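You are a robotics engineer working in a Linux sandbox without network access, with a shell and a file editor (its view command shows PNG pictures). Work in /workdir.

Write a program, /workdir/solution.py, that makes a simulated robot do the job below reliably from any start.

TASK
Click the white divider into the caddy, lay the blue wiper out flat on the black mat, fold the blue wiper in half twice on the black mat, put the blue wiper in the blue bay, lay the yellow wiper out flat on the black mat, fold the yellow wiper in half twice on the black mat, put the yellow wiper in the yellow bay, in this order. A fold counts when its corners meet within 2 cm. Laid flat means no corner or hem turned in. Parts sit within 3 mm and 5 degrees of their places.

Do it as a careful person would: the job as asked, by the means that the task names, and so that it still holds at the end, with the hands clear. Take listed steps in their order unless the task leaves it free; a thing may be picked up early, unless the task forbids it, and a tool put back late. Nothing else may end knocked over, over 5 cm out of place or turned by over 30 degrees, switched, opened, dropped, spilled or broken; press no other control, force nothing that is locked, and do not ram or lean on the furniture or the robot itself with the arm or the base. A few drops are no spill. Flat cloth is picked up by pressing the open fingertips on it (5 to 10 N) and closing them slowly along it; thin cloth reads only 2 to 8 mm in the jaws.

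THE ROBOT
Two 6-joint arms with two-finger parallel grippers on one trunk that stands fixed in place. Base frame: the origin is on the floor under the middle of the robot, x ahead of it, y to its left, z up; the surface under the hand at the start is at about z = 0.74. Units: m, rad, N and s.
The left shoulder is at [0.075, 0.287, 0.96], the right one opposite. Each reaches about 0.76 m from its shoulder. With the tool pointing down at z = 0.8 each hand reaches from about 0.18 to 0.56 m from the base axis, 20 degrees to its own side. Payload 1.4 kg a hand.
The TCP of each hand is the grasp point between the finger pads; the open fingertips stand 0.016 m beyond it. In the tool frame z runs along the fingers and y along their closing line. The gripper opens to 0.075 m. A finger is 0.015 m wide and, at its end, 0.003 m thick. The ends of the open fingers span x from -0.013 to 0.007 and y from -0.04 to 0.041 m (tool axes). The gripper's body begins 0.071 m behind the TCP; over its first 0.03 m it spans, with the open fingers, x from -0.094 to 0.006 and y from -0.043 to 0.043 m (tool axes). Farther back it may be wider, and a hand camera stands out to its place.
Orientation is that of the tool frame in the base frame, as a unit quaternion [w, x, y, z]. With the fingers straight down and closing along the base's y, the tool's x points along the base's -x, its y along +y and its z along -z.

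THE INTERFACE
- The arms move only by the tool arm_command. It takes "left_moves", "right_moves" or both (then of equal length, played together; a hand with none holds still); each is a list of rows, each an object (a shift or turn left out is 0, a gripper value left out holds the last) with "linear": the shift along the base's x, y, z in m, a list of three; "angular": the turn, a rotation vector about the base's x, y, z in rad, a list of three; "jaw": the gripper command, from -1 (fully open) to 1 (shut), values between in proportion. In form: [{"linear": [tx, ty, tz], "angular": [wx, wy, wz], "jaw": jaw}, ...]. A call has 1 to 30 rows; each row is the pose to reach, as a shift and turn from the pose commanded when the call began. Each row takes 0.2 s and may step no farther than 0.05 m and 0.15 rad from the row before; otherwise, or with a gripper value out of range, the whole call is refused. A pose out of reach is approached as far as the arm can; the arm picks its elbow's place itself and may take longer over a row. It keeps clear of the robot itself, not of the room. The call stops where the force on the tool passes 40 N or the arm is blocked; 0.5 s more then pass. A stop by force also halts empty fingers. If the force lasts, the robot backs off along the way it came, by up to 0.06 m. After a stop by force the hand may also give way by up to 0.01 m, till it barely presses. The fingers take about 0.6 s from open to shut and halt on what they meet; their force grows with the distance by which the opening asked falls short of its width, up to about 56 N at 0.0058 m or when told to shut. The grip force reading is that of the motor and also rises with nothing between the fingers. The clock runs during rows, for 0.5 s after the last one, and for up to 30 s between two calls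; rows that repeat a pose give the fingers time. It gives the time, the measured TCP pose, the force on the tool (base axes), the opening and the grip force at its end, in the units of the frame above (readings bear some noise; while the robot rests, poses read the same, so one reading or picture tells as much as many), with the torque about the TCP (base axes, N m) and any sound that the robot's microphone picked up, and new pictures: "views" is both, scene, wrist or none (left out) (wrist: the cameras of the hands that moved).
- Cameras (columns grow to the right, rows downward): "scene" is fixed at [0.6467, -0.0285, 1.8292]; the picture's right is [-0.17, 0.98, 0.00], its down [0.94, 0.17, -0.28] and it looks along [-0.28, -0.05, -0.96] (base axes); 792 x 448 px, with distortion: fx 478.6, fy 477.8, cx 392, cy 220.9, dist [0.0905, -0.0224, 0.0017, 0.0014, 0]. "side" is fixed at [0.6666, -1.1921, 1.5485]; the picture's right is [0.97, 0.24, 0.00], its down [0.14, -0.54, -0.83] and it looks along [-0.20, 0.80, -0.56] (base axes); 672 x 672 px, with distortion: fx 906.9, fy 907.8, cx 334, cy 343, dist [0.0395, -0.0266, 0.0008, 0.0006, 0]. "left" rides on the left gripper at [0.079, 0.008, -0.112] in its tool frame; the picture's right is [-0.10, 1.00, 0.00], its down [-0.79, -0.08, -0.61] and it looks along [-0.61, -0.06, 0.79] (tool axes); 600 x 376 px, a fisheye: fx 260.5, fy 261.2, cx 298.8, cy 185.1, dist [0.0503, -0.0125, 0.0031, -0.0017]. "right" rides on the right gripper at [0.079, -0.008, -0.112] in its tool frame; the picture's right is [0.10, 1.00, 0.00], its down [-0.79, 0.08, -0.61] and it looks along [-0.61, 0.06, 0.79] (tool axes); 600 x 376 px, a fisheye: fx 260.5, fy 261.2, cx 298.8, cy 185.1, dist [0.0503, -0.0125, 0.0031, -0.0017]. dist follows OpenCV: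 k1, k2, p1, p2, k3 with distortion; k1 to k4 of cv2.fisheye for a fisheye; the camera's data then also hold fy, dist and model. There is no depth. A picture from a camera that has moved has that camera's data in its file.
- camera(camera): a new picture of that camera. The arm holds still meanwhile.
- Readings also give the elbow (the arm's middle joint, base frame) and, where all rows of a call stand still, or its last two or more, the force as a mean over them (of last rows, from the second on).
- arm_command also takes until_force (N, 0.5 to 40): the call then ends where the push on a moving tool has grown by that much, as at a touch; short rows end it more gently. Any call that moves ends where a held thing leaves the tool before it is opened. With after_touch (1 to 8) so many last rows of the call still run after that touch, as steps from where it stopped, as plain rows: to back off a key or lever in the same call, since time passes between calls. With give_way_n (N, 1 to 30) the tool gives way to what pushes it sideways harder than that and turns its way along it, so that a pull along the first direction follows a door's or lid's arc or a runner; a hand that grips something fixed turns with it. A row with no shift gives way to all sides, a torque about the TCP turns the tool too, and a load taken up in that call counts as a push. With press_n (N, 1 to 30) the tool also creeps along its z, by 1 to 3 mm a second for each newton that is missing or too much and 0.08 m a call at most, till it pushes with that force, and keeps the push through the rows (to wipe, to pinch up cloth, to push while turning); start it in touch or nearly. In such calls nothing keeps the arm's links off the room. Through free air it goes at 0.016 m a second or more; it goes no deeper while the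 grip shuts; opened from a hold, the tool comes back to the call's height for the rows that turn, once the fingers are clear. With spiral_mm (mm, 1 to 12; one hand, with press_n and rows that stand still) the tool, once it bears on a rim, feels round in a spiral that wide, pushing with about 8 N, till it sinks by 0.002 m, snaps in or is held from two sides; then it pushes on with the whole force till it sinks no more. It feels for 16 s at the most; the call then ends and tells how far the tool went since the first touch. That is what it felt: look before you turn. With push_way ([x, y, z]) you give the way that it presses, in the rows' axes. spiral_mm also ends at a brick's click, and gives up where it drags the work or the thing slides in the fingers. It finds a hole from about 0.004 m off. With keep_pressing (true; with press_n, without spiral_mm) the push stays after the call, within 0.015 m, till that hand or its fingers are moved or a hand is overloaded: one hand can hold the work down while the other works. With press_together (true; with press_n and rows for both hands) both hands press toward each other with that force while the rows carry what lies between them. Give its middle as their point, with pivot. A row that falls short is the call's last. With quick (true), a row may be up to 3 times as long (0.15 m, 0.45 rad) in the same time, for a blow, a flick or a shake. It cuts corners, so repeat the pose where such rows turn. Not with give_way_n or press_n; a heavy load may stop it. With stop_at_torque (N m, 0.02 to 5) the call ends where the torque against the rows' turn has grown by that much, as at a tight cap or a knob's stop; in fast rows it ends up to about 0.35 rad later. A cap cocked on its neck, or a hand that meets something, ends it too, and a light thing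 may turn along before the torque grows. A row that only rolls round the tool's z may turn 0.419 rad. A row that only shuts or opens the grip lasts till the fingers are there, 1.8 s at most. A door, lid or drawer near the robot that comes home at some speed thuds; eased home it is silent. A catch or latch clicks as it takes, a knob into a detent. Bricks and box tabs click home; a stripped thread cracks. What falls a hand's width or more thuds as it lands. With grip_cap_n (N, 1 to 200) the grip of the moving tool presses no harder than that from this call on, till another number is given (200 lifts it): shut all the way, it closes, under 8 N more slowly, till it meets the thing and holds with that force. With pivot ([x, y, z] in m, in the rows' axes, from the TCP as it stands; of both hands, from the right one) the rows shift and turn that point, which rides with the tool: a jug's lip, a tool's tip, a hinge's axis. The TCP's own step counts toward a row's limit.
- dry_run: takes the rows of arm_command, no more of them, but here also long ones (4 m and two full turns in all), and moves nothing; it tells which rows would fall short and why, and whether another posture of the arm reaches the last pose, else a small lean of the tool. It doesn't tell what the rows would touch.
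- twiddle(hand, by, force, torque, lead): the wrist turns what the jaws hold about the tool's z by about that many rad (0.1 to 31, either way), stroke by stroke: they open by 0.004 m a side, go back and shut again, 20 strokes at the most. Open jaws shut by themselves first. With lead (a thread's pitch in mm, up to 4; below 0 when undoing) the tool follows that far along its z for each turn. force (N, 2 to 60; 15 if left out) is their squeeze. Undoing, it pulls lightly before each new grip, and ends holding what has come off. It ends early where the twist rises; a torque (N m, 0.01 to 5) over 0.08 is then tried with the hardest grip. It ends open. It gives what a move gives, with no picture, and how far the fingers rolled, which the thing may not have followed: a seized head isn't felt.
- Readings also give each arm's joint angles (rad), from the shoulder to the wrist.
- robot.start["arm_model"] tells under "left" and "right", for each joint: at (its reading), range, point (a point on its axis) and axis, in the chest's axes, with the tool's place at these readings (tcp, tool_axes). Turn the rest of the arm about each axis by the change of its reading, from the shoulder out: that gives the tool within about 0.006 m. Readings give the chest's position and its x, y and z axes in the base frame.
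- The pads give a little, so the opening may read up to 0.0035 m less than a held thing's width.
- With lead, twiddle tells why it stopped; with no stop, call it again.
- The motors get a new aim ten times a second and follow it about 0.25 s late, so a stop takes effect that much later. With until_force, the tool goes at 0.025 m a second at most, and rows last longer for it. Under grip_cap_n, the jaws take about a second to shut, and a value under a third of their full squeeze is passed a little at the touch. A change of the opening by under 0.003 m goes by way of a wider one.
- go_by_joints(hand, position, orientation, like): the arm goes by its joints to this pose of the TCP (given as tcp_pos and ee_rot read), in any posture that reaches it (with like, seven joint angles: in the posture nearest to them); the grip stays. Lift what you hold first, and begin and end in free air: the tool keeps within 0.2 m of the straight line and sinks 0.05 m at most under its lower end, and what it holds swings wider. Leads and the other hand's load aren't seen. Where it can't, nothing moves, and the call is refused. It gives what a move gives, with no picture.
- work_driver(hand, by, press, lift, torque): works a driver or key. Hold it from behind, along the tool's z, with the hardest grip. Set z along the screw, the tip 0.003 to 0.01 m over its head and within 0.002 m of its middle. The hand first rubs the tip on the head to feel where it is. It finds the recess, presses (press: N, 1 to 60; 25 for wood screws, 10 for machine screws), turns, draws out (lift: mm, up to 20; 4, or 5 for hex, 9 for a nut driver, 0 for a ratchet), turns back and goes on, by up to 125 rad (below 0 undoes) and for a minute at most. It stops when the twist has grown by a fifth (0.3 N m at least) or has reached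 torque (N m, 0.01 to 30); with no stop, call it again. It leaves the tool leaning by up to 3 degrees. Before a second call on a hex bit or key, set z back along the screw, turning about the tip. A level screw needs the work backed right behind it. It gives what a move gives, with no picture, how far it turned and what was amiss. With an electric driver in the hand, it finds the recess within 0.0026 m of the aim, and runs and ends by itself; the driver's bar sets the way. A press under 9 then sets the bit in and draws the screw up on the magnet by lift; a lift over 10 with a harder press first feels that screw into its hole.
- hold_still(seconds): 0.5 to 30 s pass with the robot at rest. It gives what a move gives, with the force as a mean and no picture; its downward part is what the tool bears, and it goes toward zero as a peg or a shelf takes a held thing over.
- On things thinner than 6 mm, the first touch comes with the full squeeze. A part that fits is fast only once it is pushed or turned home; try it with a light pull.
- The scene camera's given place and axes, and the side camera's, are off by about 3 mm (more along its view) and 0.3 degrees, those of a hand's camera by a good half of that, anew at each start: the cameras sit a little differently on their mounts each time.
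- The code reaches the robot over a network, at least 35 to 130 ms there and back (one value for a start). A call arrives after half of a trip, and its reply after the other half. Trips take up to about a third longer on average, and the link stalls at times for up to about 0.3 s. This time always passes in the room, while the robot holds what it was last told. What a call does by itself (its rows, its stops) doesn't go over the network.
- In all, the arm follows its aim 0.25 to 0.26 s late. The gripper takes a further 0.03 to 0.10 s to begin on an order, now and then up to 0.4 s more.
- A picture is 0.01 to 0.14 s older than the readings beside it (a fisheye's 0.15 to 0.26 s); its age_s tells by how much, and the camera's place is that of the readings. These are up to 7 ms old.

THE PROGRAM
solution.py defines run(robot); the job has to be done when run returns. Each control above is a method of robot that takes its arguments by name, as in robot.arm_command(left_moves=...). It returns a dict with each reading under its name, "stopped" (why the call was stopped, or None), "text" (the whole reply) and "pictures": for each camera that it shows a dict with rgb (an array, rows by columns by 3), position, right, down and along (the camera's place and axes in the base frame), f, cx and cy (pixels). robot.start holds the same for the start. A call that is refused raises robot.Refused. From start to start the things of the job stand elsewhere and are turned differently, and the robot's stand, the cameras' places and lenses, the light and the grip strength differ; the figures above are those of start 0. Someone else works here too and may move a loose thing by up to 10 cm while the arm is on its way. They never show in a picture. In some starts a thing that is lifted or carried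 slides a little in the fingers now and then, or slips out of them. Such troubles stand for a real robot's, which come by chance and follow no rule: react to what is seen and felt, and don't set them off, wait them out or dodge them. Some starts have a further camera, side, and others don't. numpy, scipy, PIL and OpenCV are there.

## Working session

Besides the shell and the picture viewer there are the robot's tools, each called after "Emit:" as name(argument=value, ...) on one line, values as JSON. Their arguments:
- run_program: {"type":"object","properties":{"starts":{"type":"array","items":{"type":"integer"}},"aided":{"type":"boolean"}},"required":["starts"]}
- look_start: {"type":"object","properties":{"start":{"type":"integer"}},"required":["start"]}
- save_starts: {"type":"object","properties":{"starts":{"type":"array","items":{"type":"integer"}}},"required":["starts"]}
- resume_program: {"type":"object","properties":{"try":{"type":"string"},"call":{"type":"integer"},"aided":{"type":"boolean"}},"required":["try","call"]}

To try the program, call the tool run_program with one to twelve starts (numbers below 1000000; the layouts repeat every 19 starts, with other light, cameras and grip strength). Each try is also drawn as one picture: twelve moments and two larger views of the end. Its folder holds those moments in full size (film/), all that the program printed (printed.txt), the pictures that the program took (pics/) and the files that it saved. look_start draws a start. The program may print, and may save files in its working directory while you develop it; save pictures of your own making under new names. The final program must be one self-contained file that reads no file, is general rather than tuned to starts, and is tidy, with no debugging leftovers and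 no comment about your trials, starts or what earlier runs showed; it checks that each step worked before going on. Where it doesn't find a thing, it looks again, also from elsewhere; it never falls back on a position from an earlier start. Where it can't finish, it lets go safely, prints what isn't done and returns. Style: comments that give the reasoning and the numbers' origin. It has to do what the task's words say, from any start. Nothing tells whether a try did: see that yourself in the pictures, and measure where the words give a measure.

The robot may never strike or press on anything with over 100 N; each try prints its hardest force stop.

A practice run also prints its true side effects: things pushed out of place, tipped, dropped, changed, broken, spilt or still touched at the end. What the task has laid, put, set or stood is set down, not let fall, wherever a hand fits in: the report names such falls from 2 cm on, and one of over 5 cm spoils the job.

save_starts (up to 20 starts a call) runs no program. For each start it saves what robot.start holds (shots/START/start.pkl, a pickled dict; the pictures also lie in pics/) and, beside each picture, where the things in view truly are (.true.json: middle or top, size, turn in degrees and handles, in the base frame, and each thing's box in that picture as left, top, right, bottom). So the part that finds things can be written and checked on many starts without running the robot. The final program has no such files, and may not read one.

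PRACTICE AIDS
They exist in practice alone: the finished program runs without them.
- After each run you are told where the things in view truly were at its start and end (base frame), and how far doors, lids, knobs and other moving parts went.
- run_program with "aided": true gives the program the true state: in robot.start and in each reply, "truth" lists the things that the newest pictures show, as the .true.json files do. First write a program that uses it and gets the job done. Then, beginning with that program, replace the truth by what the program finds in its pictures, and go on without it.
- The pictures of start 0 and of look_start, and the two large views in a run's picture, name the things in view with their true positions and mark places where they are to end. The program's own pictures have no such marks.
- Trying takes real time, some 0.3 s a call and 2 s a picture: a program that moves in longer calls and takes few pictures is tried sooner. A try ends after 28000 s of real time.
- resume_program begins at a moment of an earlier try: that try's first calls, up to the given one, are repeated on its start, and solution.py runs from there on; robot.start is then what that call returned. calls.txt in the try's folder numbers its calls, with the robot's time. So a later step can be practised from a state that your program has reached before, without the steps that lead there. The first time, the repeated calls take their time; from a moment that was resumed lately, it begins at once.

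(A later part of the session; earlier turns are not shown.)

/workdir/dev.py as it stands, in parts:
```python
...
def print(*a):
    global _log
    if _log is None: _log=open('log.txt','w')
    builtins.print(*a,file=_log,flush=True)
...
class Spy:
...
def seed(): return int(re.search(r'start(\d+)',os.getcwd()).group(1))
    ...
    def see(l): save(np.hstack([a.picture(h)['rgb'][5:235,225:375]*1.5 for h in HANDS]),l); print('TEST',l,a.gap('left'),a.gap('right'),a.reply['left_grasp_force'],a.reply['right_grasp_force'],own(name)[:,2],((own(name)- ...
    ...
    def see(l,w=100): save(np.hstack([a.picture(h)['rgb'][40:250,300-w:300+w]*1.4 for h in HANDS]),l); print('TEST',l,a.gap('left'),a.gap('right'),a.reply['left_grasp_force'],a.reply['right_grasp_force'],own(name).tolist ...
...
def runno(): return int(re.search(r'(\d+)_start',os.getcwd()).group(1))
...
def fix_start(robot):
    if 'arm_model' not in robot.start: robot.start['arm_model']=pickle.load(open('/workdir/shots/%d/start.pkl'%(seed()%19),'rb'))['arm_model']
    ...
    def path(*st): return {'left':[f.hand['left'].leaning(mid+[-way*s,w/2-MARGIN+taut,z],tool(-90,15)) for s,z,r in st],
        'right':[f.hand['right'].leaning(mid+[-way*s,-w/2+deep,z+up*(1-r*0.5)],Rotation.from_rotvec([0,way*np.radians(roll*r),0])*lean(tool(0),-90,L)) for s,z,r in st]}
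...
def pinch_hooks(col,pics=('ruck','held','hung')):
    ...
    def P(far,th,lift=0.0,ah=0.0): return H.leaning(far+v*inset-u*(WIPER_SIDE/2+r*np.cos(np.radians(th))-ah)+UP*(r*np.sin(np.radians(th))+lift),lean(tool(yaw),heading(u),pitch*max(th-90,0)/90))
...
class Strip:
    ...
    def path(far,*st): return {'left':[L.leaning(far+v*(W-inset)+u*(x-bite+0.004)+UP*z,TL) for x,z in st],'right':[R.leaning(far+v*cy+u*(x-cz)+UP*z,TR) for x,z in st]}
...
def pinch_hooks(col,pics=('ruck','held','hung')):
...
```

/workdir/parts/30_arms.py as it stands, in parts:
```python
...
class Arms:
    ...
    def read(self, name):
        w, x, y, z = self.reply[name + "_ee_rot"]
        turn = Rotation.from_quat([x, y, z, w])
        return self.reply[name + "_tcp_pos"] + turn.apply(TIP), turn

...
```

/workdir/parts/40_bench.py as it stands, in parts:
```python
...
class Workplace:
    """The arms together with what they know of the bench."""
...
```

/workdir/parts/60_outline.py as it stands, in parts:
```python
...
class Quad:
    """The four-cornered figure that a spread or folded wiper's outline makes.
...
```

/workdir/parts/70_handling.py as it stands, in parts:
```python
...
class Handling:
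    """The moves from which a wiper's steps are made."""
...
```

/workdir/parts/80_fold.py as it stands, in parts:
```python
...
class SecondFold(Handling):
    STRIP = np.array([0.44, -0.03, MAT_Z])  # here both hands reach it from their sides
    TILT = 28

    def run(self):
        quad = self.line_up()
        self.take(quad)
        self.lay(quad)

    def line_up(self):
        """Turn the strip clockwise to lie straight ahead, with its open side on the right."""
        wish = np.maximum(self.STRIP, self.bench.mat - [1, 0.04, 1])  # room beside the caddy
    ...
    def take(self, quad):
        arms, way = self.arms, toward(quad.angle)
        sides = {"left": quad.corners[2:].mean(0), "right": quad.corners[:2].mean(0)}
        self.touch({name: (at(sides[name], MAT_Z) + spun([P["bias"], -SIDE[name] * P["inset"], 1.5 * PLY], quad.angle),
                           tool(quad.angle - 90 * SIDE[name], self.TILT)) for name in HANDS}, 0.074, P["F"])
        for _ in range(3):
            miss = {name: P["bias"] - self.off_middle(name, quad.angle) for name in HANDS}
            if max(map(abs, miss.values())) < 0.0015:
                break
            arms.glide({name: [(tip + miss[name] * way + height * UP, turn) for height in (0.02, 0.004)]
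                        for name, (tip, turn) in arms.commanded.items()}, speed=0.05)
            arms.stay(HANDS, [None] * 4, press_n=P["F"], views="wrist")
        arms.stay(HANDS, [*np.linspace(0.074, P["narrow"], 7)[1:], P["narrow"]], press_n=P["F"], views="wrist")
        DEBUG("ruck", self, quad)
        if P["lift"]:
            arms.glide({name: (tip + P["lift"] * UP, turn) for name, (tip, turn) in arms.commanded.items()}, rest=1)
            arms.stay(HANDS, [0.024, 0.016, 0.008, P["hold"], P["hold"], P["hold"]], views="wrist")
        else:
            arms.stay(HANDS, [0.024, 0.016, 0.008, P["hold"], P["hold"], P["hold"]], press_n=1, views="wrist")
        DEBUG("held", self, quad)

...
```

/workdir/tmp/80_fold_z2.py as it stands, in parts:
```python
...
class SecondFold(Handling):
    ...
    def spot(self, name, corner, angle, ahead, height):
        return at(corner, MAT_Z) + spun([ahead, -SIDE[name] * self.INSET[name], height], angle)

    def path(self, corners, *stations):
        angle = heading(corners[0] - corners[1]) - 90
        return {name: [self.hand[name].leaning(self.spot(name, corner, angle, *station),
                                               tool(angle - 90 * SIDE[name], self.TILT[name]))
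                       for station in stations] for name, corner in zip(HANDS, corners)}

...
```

View /workdir/tmp/a.png

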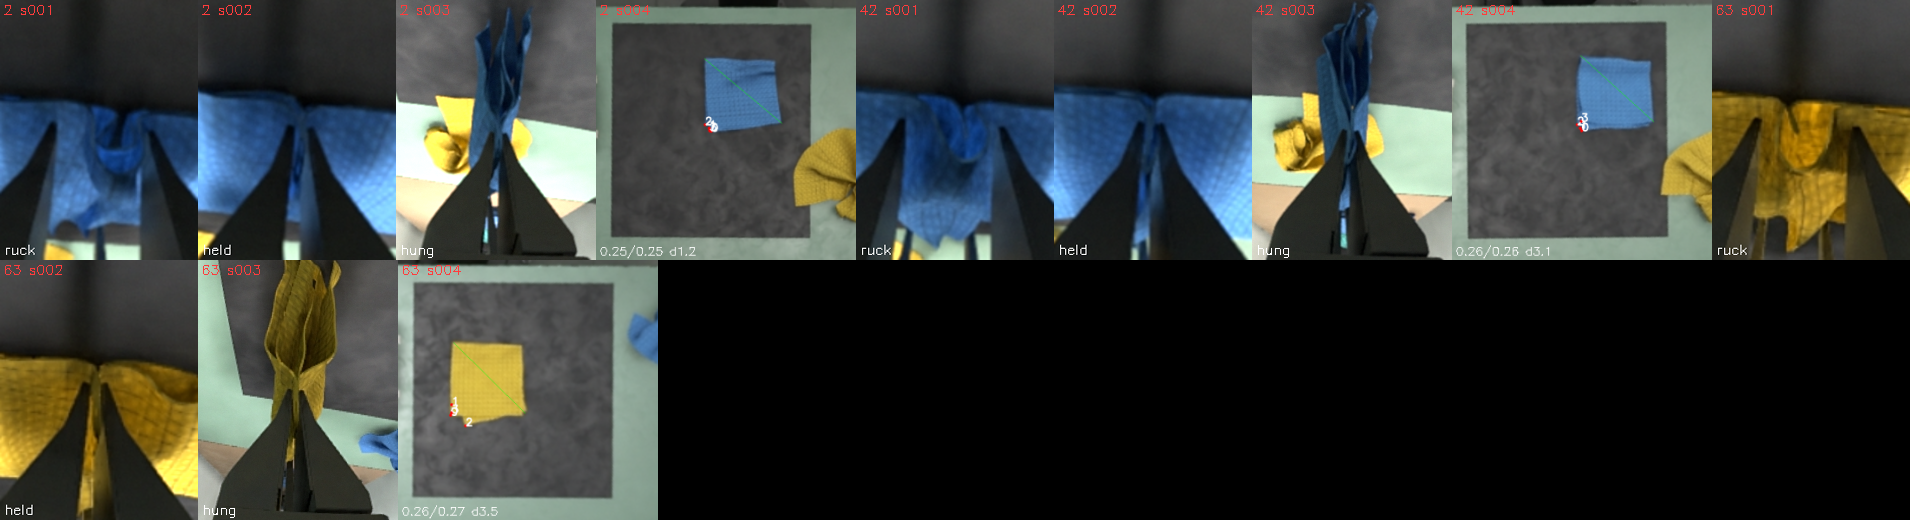

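```bash
cd /workdir; python3 - <<'EOF'
s=open('parts/80_fold.py').read()
s=s.replace("    TILT = 28\n",'    TILT = {"left": 38, "right": 16}\n    INSET = {"left": 0.02, "right": 0.026}\n').replace('P["inset"]','self.INSET[name]').replace("self.TILT)","self.TILT[name])").replace("0.074",'P["wide"]')
s=s.replace('[0.024, 0.016, 0.008, P["hold"], P["hold"], P["hold"]], press_n=1,','[0.014, 0.007, P["hold"], P["hold"], P["hold"]], press_n=P["F"],').replace('[0.024, 0.016, 0.008,','[0.014, 0.007,')
open('parts/80_fold.py','w').write(s)
EOF
cat > solution.py <<'EOF'
import sys; sys.path.insert(0,'/workdir')
from dev import *
import dev
@guard
def run(robot):
    fix_start(robot); w=Workplace(robot); col='blue' if seed()<57 else 'yellow'
    stack=pinch_hooks(col); Handling.see=dev._see
    P.update([dict(wide=0.074,narrow=0.022,lift=0.015),dict(wide=0.056,narrow=0.018,lift=0.013),dict(wide=0.056,narrow=0.02,lift=0,F=12)][(runno()-136)//2])
    f=SecondFold(w,col); f.run(); q=Quad(dev.see(f)); stack('end'); print('TEST quad',(q.sides*1e3).round())
EOF
python3 mock.py 0 0.44,-0.03,0.285,0.142,0 | tail -2
```

```text
TEST quad [286. 143. 286. 144.]
mock done 7s
```

Emit:
resume_program(try="090_start42", call=52, aided=true)

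```text
start 42: the program ran to its end; ended at 217 s after 23 calls; force stops 0; side effects: none; picture: runs/136_start42/film.png
truly, at the start (base frame, m): white divider middle [0.428, -0.382, 0.771], turned -3.0 degrees; blue wiper middle [0.319, 0.212, 0.76], its own corners [[0.259, 0.302, 0.741], [0.279, 0.21, 0.741], [0.308, 0.121, 0.741], [0.396, 0.278, 0.743]], 29% lying open; black mat top [0.47, -0.14, 0.743], turned -90.0 degrees; blue bay top [0.356, -0.51, 0.744], turned -90.0 degrees; yellow wiper middle [0.588, 0.162, 0.758], its own corners [[0.612, 0.222, 0.743], [0.636, 0.136, 0.741], [0.6, 0.046, 0.745], [0.488, 0.24, 0.741]], 32% lying open; yellow bay top [0.544, -0.51, 0.744], turned -90.0 degrees; wiper caddy middle [0.45, -0.51, 0.758], turned -90.0 degrees
truly, at the end (base frame, m): white divider middle [0.428, -0.382, 0.771], turned -3.0 degrees; blue wiper middle [0.4, -0.051, 0.748], its own corners [[0.47, -0.123, 0.746], [0.468, -0.111, 0.744], [0.462, -0.114, 0.744], [0.447, -0.124, 0.746]], 25% lying open; black mat top [0.47, -0.14, 0.743], turned -90.0 degrees; blue bay top [0.356, -0.51, 0.744], turned -90.0 degrees; yellow wiper middle [0.588, 0.162, 0.758], its own corners [[0.612, 0.222, 0.743], [0.636, 0.136, 0.741], [0.6, 0.046, 0.745], [0.488, 0.24, 0.741]], 32% lying open; yellow bay top [0.544, -0.51, 0.744], turned -90.0 degrees; wiper caddy middle [0.45, -0.51, 0.758], turned -90.0 degrees; folded blue t-shirt middle [0.452, 0.751, 0.769], turned -89.0 degrees; folded blue t-shirt middle [0.46, 0.742, 0.749], turned -91.0 degrees
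```

Emit:
resume_program(try="091_start63", call=59, aided=true)

```text
start 63: the program ran to its end; ended at 228 s after 19 calls; force stops 0; side effects: none; picture: runs/137_start63/film.png
truly, at the start (base frame, m): white divider middle [0.374, -0.18, 0.771], turned 0.0 degrees; blue wiper middle [0.258, 0.406, 0.758], its own corners [[0.194, 0.498, 0.741], [0.236, 0.398, 0.741], [0.264, 0.302, 0.741], [0.332, 0.482, 0.743]], 32% lying open; black mat top [0.42, 0.06, 0.743], turned -90.0 degrees; blue bay top [0.306, -0.31, 0.744], turned -90.0 degrees; yellow wiper middle [0.522, 0.423, 0.757], its own corners [[0.493, 0.494, 0.741], [0.582, 0.436, 0.741], [0.597, 0.344, 0.741], [0.404, 0.427, 0.741]], 34% lying open; yellow bay top [0.494, -0.31, 0.744], turned -90.0 degrees; wiper caddy middle [0.4, -0.31, 0.758], turned -90.0 degrees
truly, at the end (base frame, m): white divider middle [0.374, -0.18, 0.771], turned 0.0 degrees; blue wiper middle [0.258, 0.406, 0.758], its own corners [[0.194, 0.498, 0.741], [0.236, 0.398, 0.741], [0.264, 0.302, 0.741], [0.333, 0.481, 0.743]], 32% lying open; black mat top [0.42, 0.06, 0.743], turned -90.0 degrees; blue bay top [0.306, -0.31, 0.744], turned -90.0 degrees; yellow wiper middle [0.403, 0.001, 0.747], its own corners [[0.466, -0.073, 0.755], [0.448, -0.074, 0.75], [0.471, -0.067, 0.746], [0.471, -0.067, 0.752]], 27% lying open; yellow bay top [0.494, -0.31, 0.744], turned -90.0 degrees; wiper caddy middle [0.4, -0.31, 0.758], turned -90.0 degrees
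```

Emit:
resume_program(try="090_start42", call=52, aided=true)

```text
start 42: the program ran to its end; ended at 219 s after 23 calls; force stops 0; side effects: none; picture: runs/138_start42/film.png
truly, at the start (base frame, m): white divider middle [0.428, -0.382, 0.771], turned -3.0 degrees; blue wiper middle [0.319, 0.212, 0.76], its own corners [[0.259, 0.302, 0.741], [0.279, 0.21, 0.741], [0.308, 0.121, 0.741], [0.396, 0.278, 0.743]], 29% lying open; black mat top [0.47, -0.14, 0.743], turned -90.0 degrees; blue bay top [0.356, -0.51, 0.744], turned -90.0 degrees; yellow wiper middle [0.588, 0.162, 0.758], its own corners [[0.612, 0.222, 0.743], [0.636, 0.136, 0.741], [0.6, 0.046, 0.745], [0.488, 0.24, 0.741]], 32% lying open; yellow bay top [0.544, -0.51, 0.744], turned -90.0 degrees; wiper caddy middle [0.45, -0.51, 0.758], turned -90.0 degrees
truly, at the end (base frame, m): white divider middle [0.428, -0.382, 0.771], turned -3.0 degrees; blue wiper middle [0.407, -0.054, 0.749], its own corners [[0.481, -0.115, 0.751], [0.472, -0.123, 0.745], [0.465, -0.13, 0.745], [0.453, -0.121, 0.748]], 25% lying open; black mat top [0.47, -0.14, 0.743], turned -90.0 degrees; blue bay top [0.356, -0.51, 0.744], turned -90.0 degrees; yellow wiper middle [0.588, 0.162, 0.758], its own corners [[0.612, 0.222, 0.743], [0.636, 0.136, 0.741], [0.6, 0.046, 0.745], [0.488, 0.24, 0.741]], 32% lying open; yellow bay top [0.544, -0.51, 0.744], turned -90.0 degrees; wiper caddy middle [0.45, -0.51, 0.758], turned -90.0 degrees; folded blue t-shirt middle [0.452, 0.751, 0.769], turned -89.0 degrees; folded blue t-shirt middle [0.46, 0.742, 0.749], turned -91.0 degrees
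```

Emit:
resume_program(try="091_start63", call=59, aided=true)

```text
start 63: the program ran to its end; ended at 221 s after 19 calls; force stops 0; side effects: none; picture: runs/139_start63/film.png
truly, at the start (base frame, m): white divider middle [0.374, -0.18, 0.771], turned 0.0 degrees; blue wiper middle [0.258, 0.406, 0.758], its own corners [[0.194, 0.498, 0.741], [0.236, 0.398, 0.741], [0.264, 0.302, 0.741], [0.332, 0.482, 0.743]], 32% lying open; black mat top [0.42, 0.06, 0.743], turned -90.0 degrees; blue bay top [0.306, -0.31, 0.744], turned -90.0 degrees; yellow wiper middle [0.522, 0.423, 0.757], its own corners [[0.493, 0.494, 0.741], [0.582, 0.436, 0.741], [0.597, 0.344, 0.741], [0.404, 0.427, 0.741]], 34% lying open; yellow bay top [0.494, -0.31, 0.744], turned -90.0 degrees; wiper caddy middle [0.4, -0.31, 0.758], turned -90.0 degrees
truly, at the end (base frame, m): white divider middle [0.374, -0.18, 0.771], turned 0.0 degrees; blue wiper middle [0.258, 0.406, 0.758], its own corners [[0.194, 0.498, 0.741], [0.236, 0.398, 0.741], [0.264, 0.302, 0.741], [0.333, 0.481, 0.743]], 32% lying open; black mat top [0.42, 0.06, 0.743], turned -90.0 degrees; blue bay top [0.306, -0.31, 0.744], turned -90.0 degrees; yellow wiper middle [0.406, 0.007, 0.749], its own corners [[0.467, -0.067, 0.759], [0.43, -0.031, 0.744], [0.49, -0.037, 0.756], [0.468, -0.063, 0.756]], 27% lying open; yellow bay top [0.494, -0.31, 0.744], turned -90.0 degrees; wiper caddy middle [0.4, -0.31, 0.758], turned -90.0 degrees
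```

Emit:
resume_program(try="090_start42", call=52, aided=true)

```text
start 42: the program ran to its end; ended at 216 s after 20 calls; force stops 0; side effects: none; picture: runs/140_start42/film.png
truly, at the start (base frame, m): white divider middle [0.428, -0.382, 0.771], turned -3.0 degrees; blue wiper middle [0.319, 0.212, 0.76], its own corners [[0.259, 0.302, 0.741], [0.279, 0.21, 0.741], [0.308, 0.121, 0.741], [0.396, 0.278, 0.743]], 29% lying open; black mat top [0.47, -0.14, 0.743], turned -90.0 degrees; blue bay top [0.356, -0.51, 0.744], turned -90.0 degrees; yellow wiper middle [0.588, 0.162, 0.758], its own corners [[0.612, 0.222, 0.743], [0.636, 0.136, 0.741], [0.6, 0.046, 0.745], [0.488, 0.24, 0.741]], 32% lying open; yellow bay top [0.544, -0.51, 0.744], turned -90.0 degrees; wiper caddy middle [0.45, -0.51, 0.758], turned -90.0 degrees
truly, at the end (base frame, m): white divider middle [0.428, -0.382, 0.771], turned -3.0 degrees; blue wiper middle [0.406, -0.048, 0.749], its own corners [[0.481, -0.114, 0.75], [0.477, -0.103, 0.744], [0.468, -0.115, 0.746], [0.454, -0.114, 0.748]], 25% lying open; black mat top [0.47, -0.14, 0.743], turned -90.0 degrees; blue bay top [0.356, -0.51, 0.744], turned -90.0 degrees; yellow wiper middle [0.588, 0.162, 0.758], its own corners [[0.612, 0.222, 0.743], [0.636, 0.136, 0.741], [0.6, 0.046, 0.745], [0.488, 0.24, 0.741]], 32% lying open; yellow bay top [0.544, -0.51, 0.744], turned -90.0 degrees; wiper caddy middle [0.45, -0.51, 0.758], turned -90.0 degrees; folded blue t-shirt middle [0.452, 0.751, 0.769], turned -89.0 degrees; folded blue t-shirt middle [0.46, 0.742, 0.749], turned -91.0 degrees
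```

Emit:
resume_program(try="091_start63", call=59, aided=true)

```text
start 63: the program ran to its end; ended at 225 s after 18 calls; force stops 0; side effects: none; picture: runs/141_start63/film.png
truly, at the start (base frame, m): white divider middle [0.374, -0.18, 0.771], turned 0.0 degrees; blue wiper middle [0.258, 0.406, 0.758], its own corners [[0.194, 0.498, 0.741], [0.236, 0.398, 0.741], [0.264, 0.302, 0.741], [0.332, 0.482, 0.743]], 32% lying open; black mat top [0.42, 0.06, 0.743], turned -90.0 degrees; blue bay top [0.306, -0.31, 0.744], turned -90.0 degrees; yellow wiper middle [0.522, 0.423, 0.757], its own corners [[0.493, 0.494, 0.741], [0.582, 0.436, 0.741], [0.597, 0.344, 0.741], [0.404, 0.427, 0.741]], 34% lying open; yellow bay top [0.494, -0.31, 0.744], turned -90.0 degrees; wiper caddy middle [0.4, -0.31, 0.758], turned -90.0 degrees
truly, at the end (base frame, m): white divider middle [0.374, -0.18, 0.771], turned 0.0 degrees; blue wiper middle [0.258, 0.406, 0.758], its own corners [[0.194, 0.498, 0.741], [0.236, 0.398, 0.741], [0.264, 0.302, 0.741], [0.333, 0.481, 0.743]], 32% lying open; black mat top [0.42, 0.06, 0.743], turned -90.0 degrees; blue bay top [0.306, -0.31, 0.744], turned -90.0 degrees; yellow wiper middle [0.395, 0.017, 0.749], its own corners [[0.458, -0.062, 0.747], [0.459, -0.04, 0.745], [0.483, -0.011, 0.747], [0.468, -0.046, 0.747]], 27% lying open; yellow bay top [0.494, -0.31, 0.744], turned -90.0 degrees; wiper caddy middle [0.4, -0.31, 0.758], turned -90.0 degrees
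```

```bash
/workdir/lg 136 141 250 'TEST (off held|ruck|held|hung|end|quad)|>>|Trouble|Error'
```

```text
21:08:29
== 136_start42 75 216.5 s
ruck 21.9/0 24.5/0 moved [[-24, -6], [-25, -3], [27, 1], [26, 0]]
off held l 16.0 (len 242 z 15 x 452) r 1.4 (len 239 z 13 x 449)
held 3.7/54 3.6/57 moved [[-28, -8], [-41, -9], [34, -1], [29, -1]]
hung 3.5/54 3.6/58 spread 35 [[7, 4, 30], [-5, 12, 1], [-6, 14, -1]] top 0.923
end spread 25 [[-23, -1, 0], [-8, 9, -2], [-2, 12, -2]] top 0.774
quad [148. 155. 140. 138.]
== 137_start63 78 228.4 s
ruck 21.8/1 21.9/2 moved [[-20, -2], [-29, -5], [26, 0], [22, 1]]
off held l 2.7 (len 252 z 17 x 450) r 1.2 (len 241 z 14 x 447)
held 3.3/44 3.3/56 moved [[-23, -1], [-30, -4], [33, -7], [29, -5]]
hung 3.3/44 3.3/56 spread 29 [[6, -14, 16], [-15, 2, 15], [-7, 3, -4]] top 0.92
end spread 24 [[-5, -6, 3], [-23, -7, -2], [0, 0, -6]] top 0.766
quad [146. 147. 138. 140.]
== 138_start42 75 218.8 s
ruck 17.7/3 17.1/1 moved [[-18, -9], [-21, -7], [18, 2], [17, 1]]
off held l 15.6 (len 262 z 13 x 452) r 4.8 (len 258 z 12 x 449)
held 1.8/50 3.2/58 moved [[-19, -3], [-37, -6], [23, -9], [18, -6]]
hung 1.8/49 3.1/58 spread 32 [[1, -1, 32], [-16, -15, 12], [-20, -2, 10]] top 0.913
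end spread 29 [[-28, -6, -3], [-16, -15, -6], [-9, -8, -6]] top 0.774
quad [152. 152. 133. 145.]
== 139_start63 78 221.3 s
ruck 17.5/0 17.9/0 moved [[-18, -5], [-19, -4], [22, -1], [18, 0]]
off held l 0.3 (len 236 z 17 x 449) r 9.5 (len 253 z 12 x 446)
held 2.9/56 3.4/43 moved [[-24, -1], [-28, 0], [16, 15], [12, 17]]
hung 2.9/56 3.4/43 spread 58 [[7, 2, 8], [-46, 7, -6], [-32, 21, -30]] top 0.91
end spread 61 [[-1, -4, 3], [-38, 32, -12], [22, 26, 0]] top 0.768
quad [156. 152. 143. 133.]
== 140_start42 72 216.2 s
ruck 21.9/2 19.4/2 moved [[-17, -7], [-18, -4], [18, -1], [19, -2]]
off held l 12.5 (len 279 z 9 x 453) r 4.2 (len 258 z 4 x 451)
held 7.1/7 3.4/57 moved [[-17, -4], [-29, -3], [23, 0], [21, -1]]
hung 3.0/52 3.3/58 spread 36 [[5, 4, 35], [-6, -3, 10], [-12, 6, 6]] top 0.913
end spread 27 [[-27, 0, -2], [-13, -1, -4], [-4, 11, -6]] top 0.769
quad [154. 145. 131. 138.]
== 141_start63 77 224.9 s
ruck 20.3/0 20.2/0 moved [[-13, -6], [-15, -5], [23, 0], [18, 1]]
off held l 5.4 (len 252 z 11 x 458) r 7.3 (len 258 z 4 x 452)
held 3.0/56 8.3/49 moved [[-18, -5], [-19, -4], [25, 0], [18, 1]]
hung 3.0/56 7.5/44 spread 62 [[11, -11, 15], [-31, 1, -3], [-19, 26, -25]] top 0.912
end spread 57 [[-10, -16, 0], [-9, 6, -2], [15, 35, 0]] top 0.772
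quad [129. 170. 135. 136.]
```

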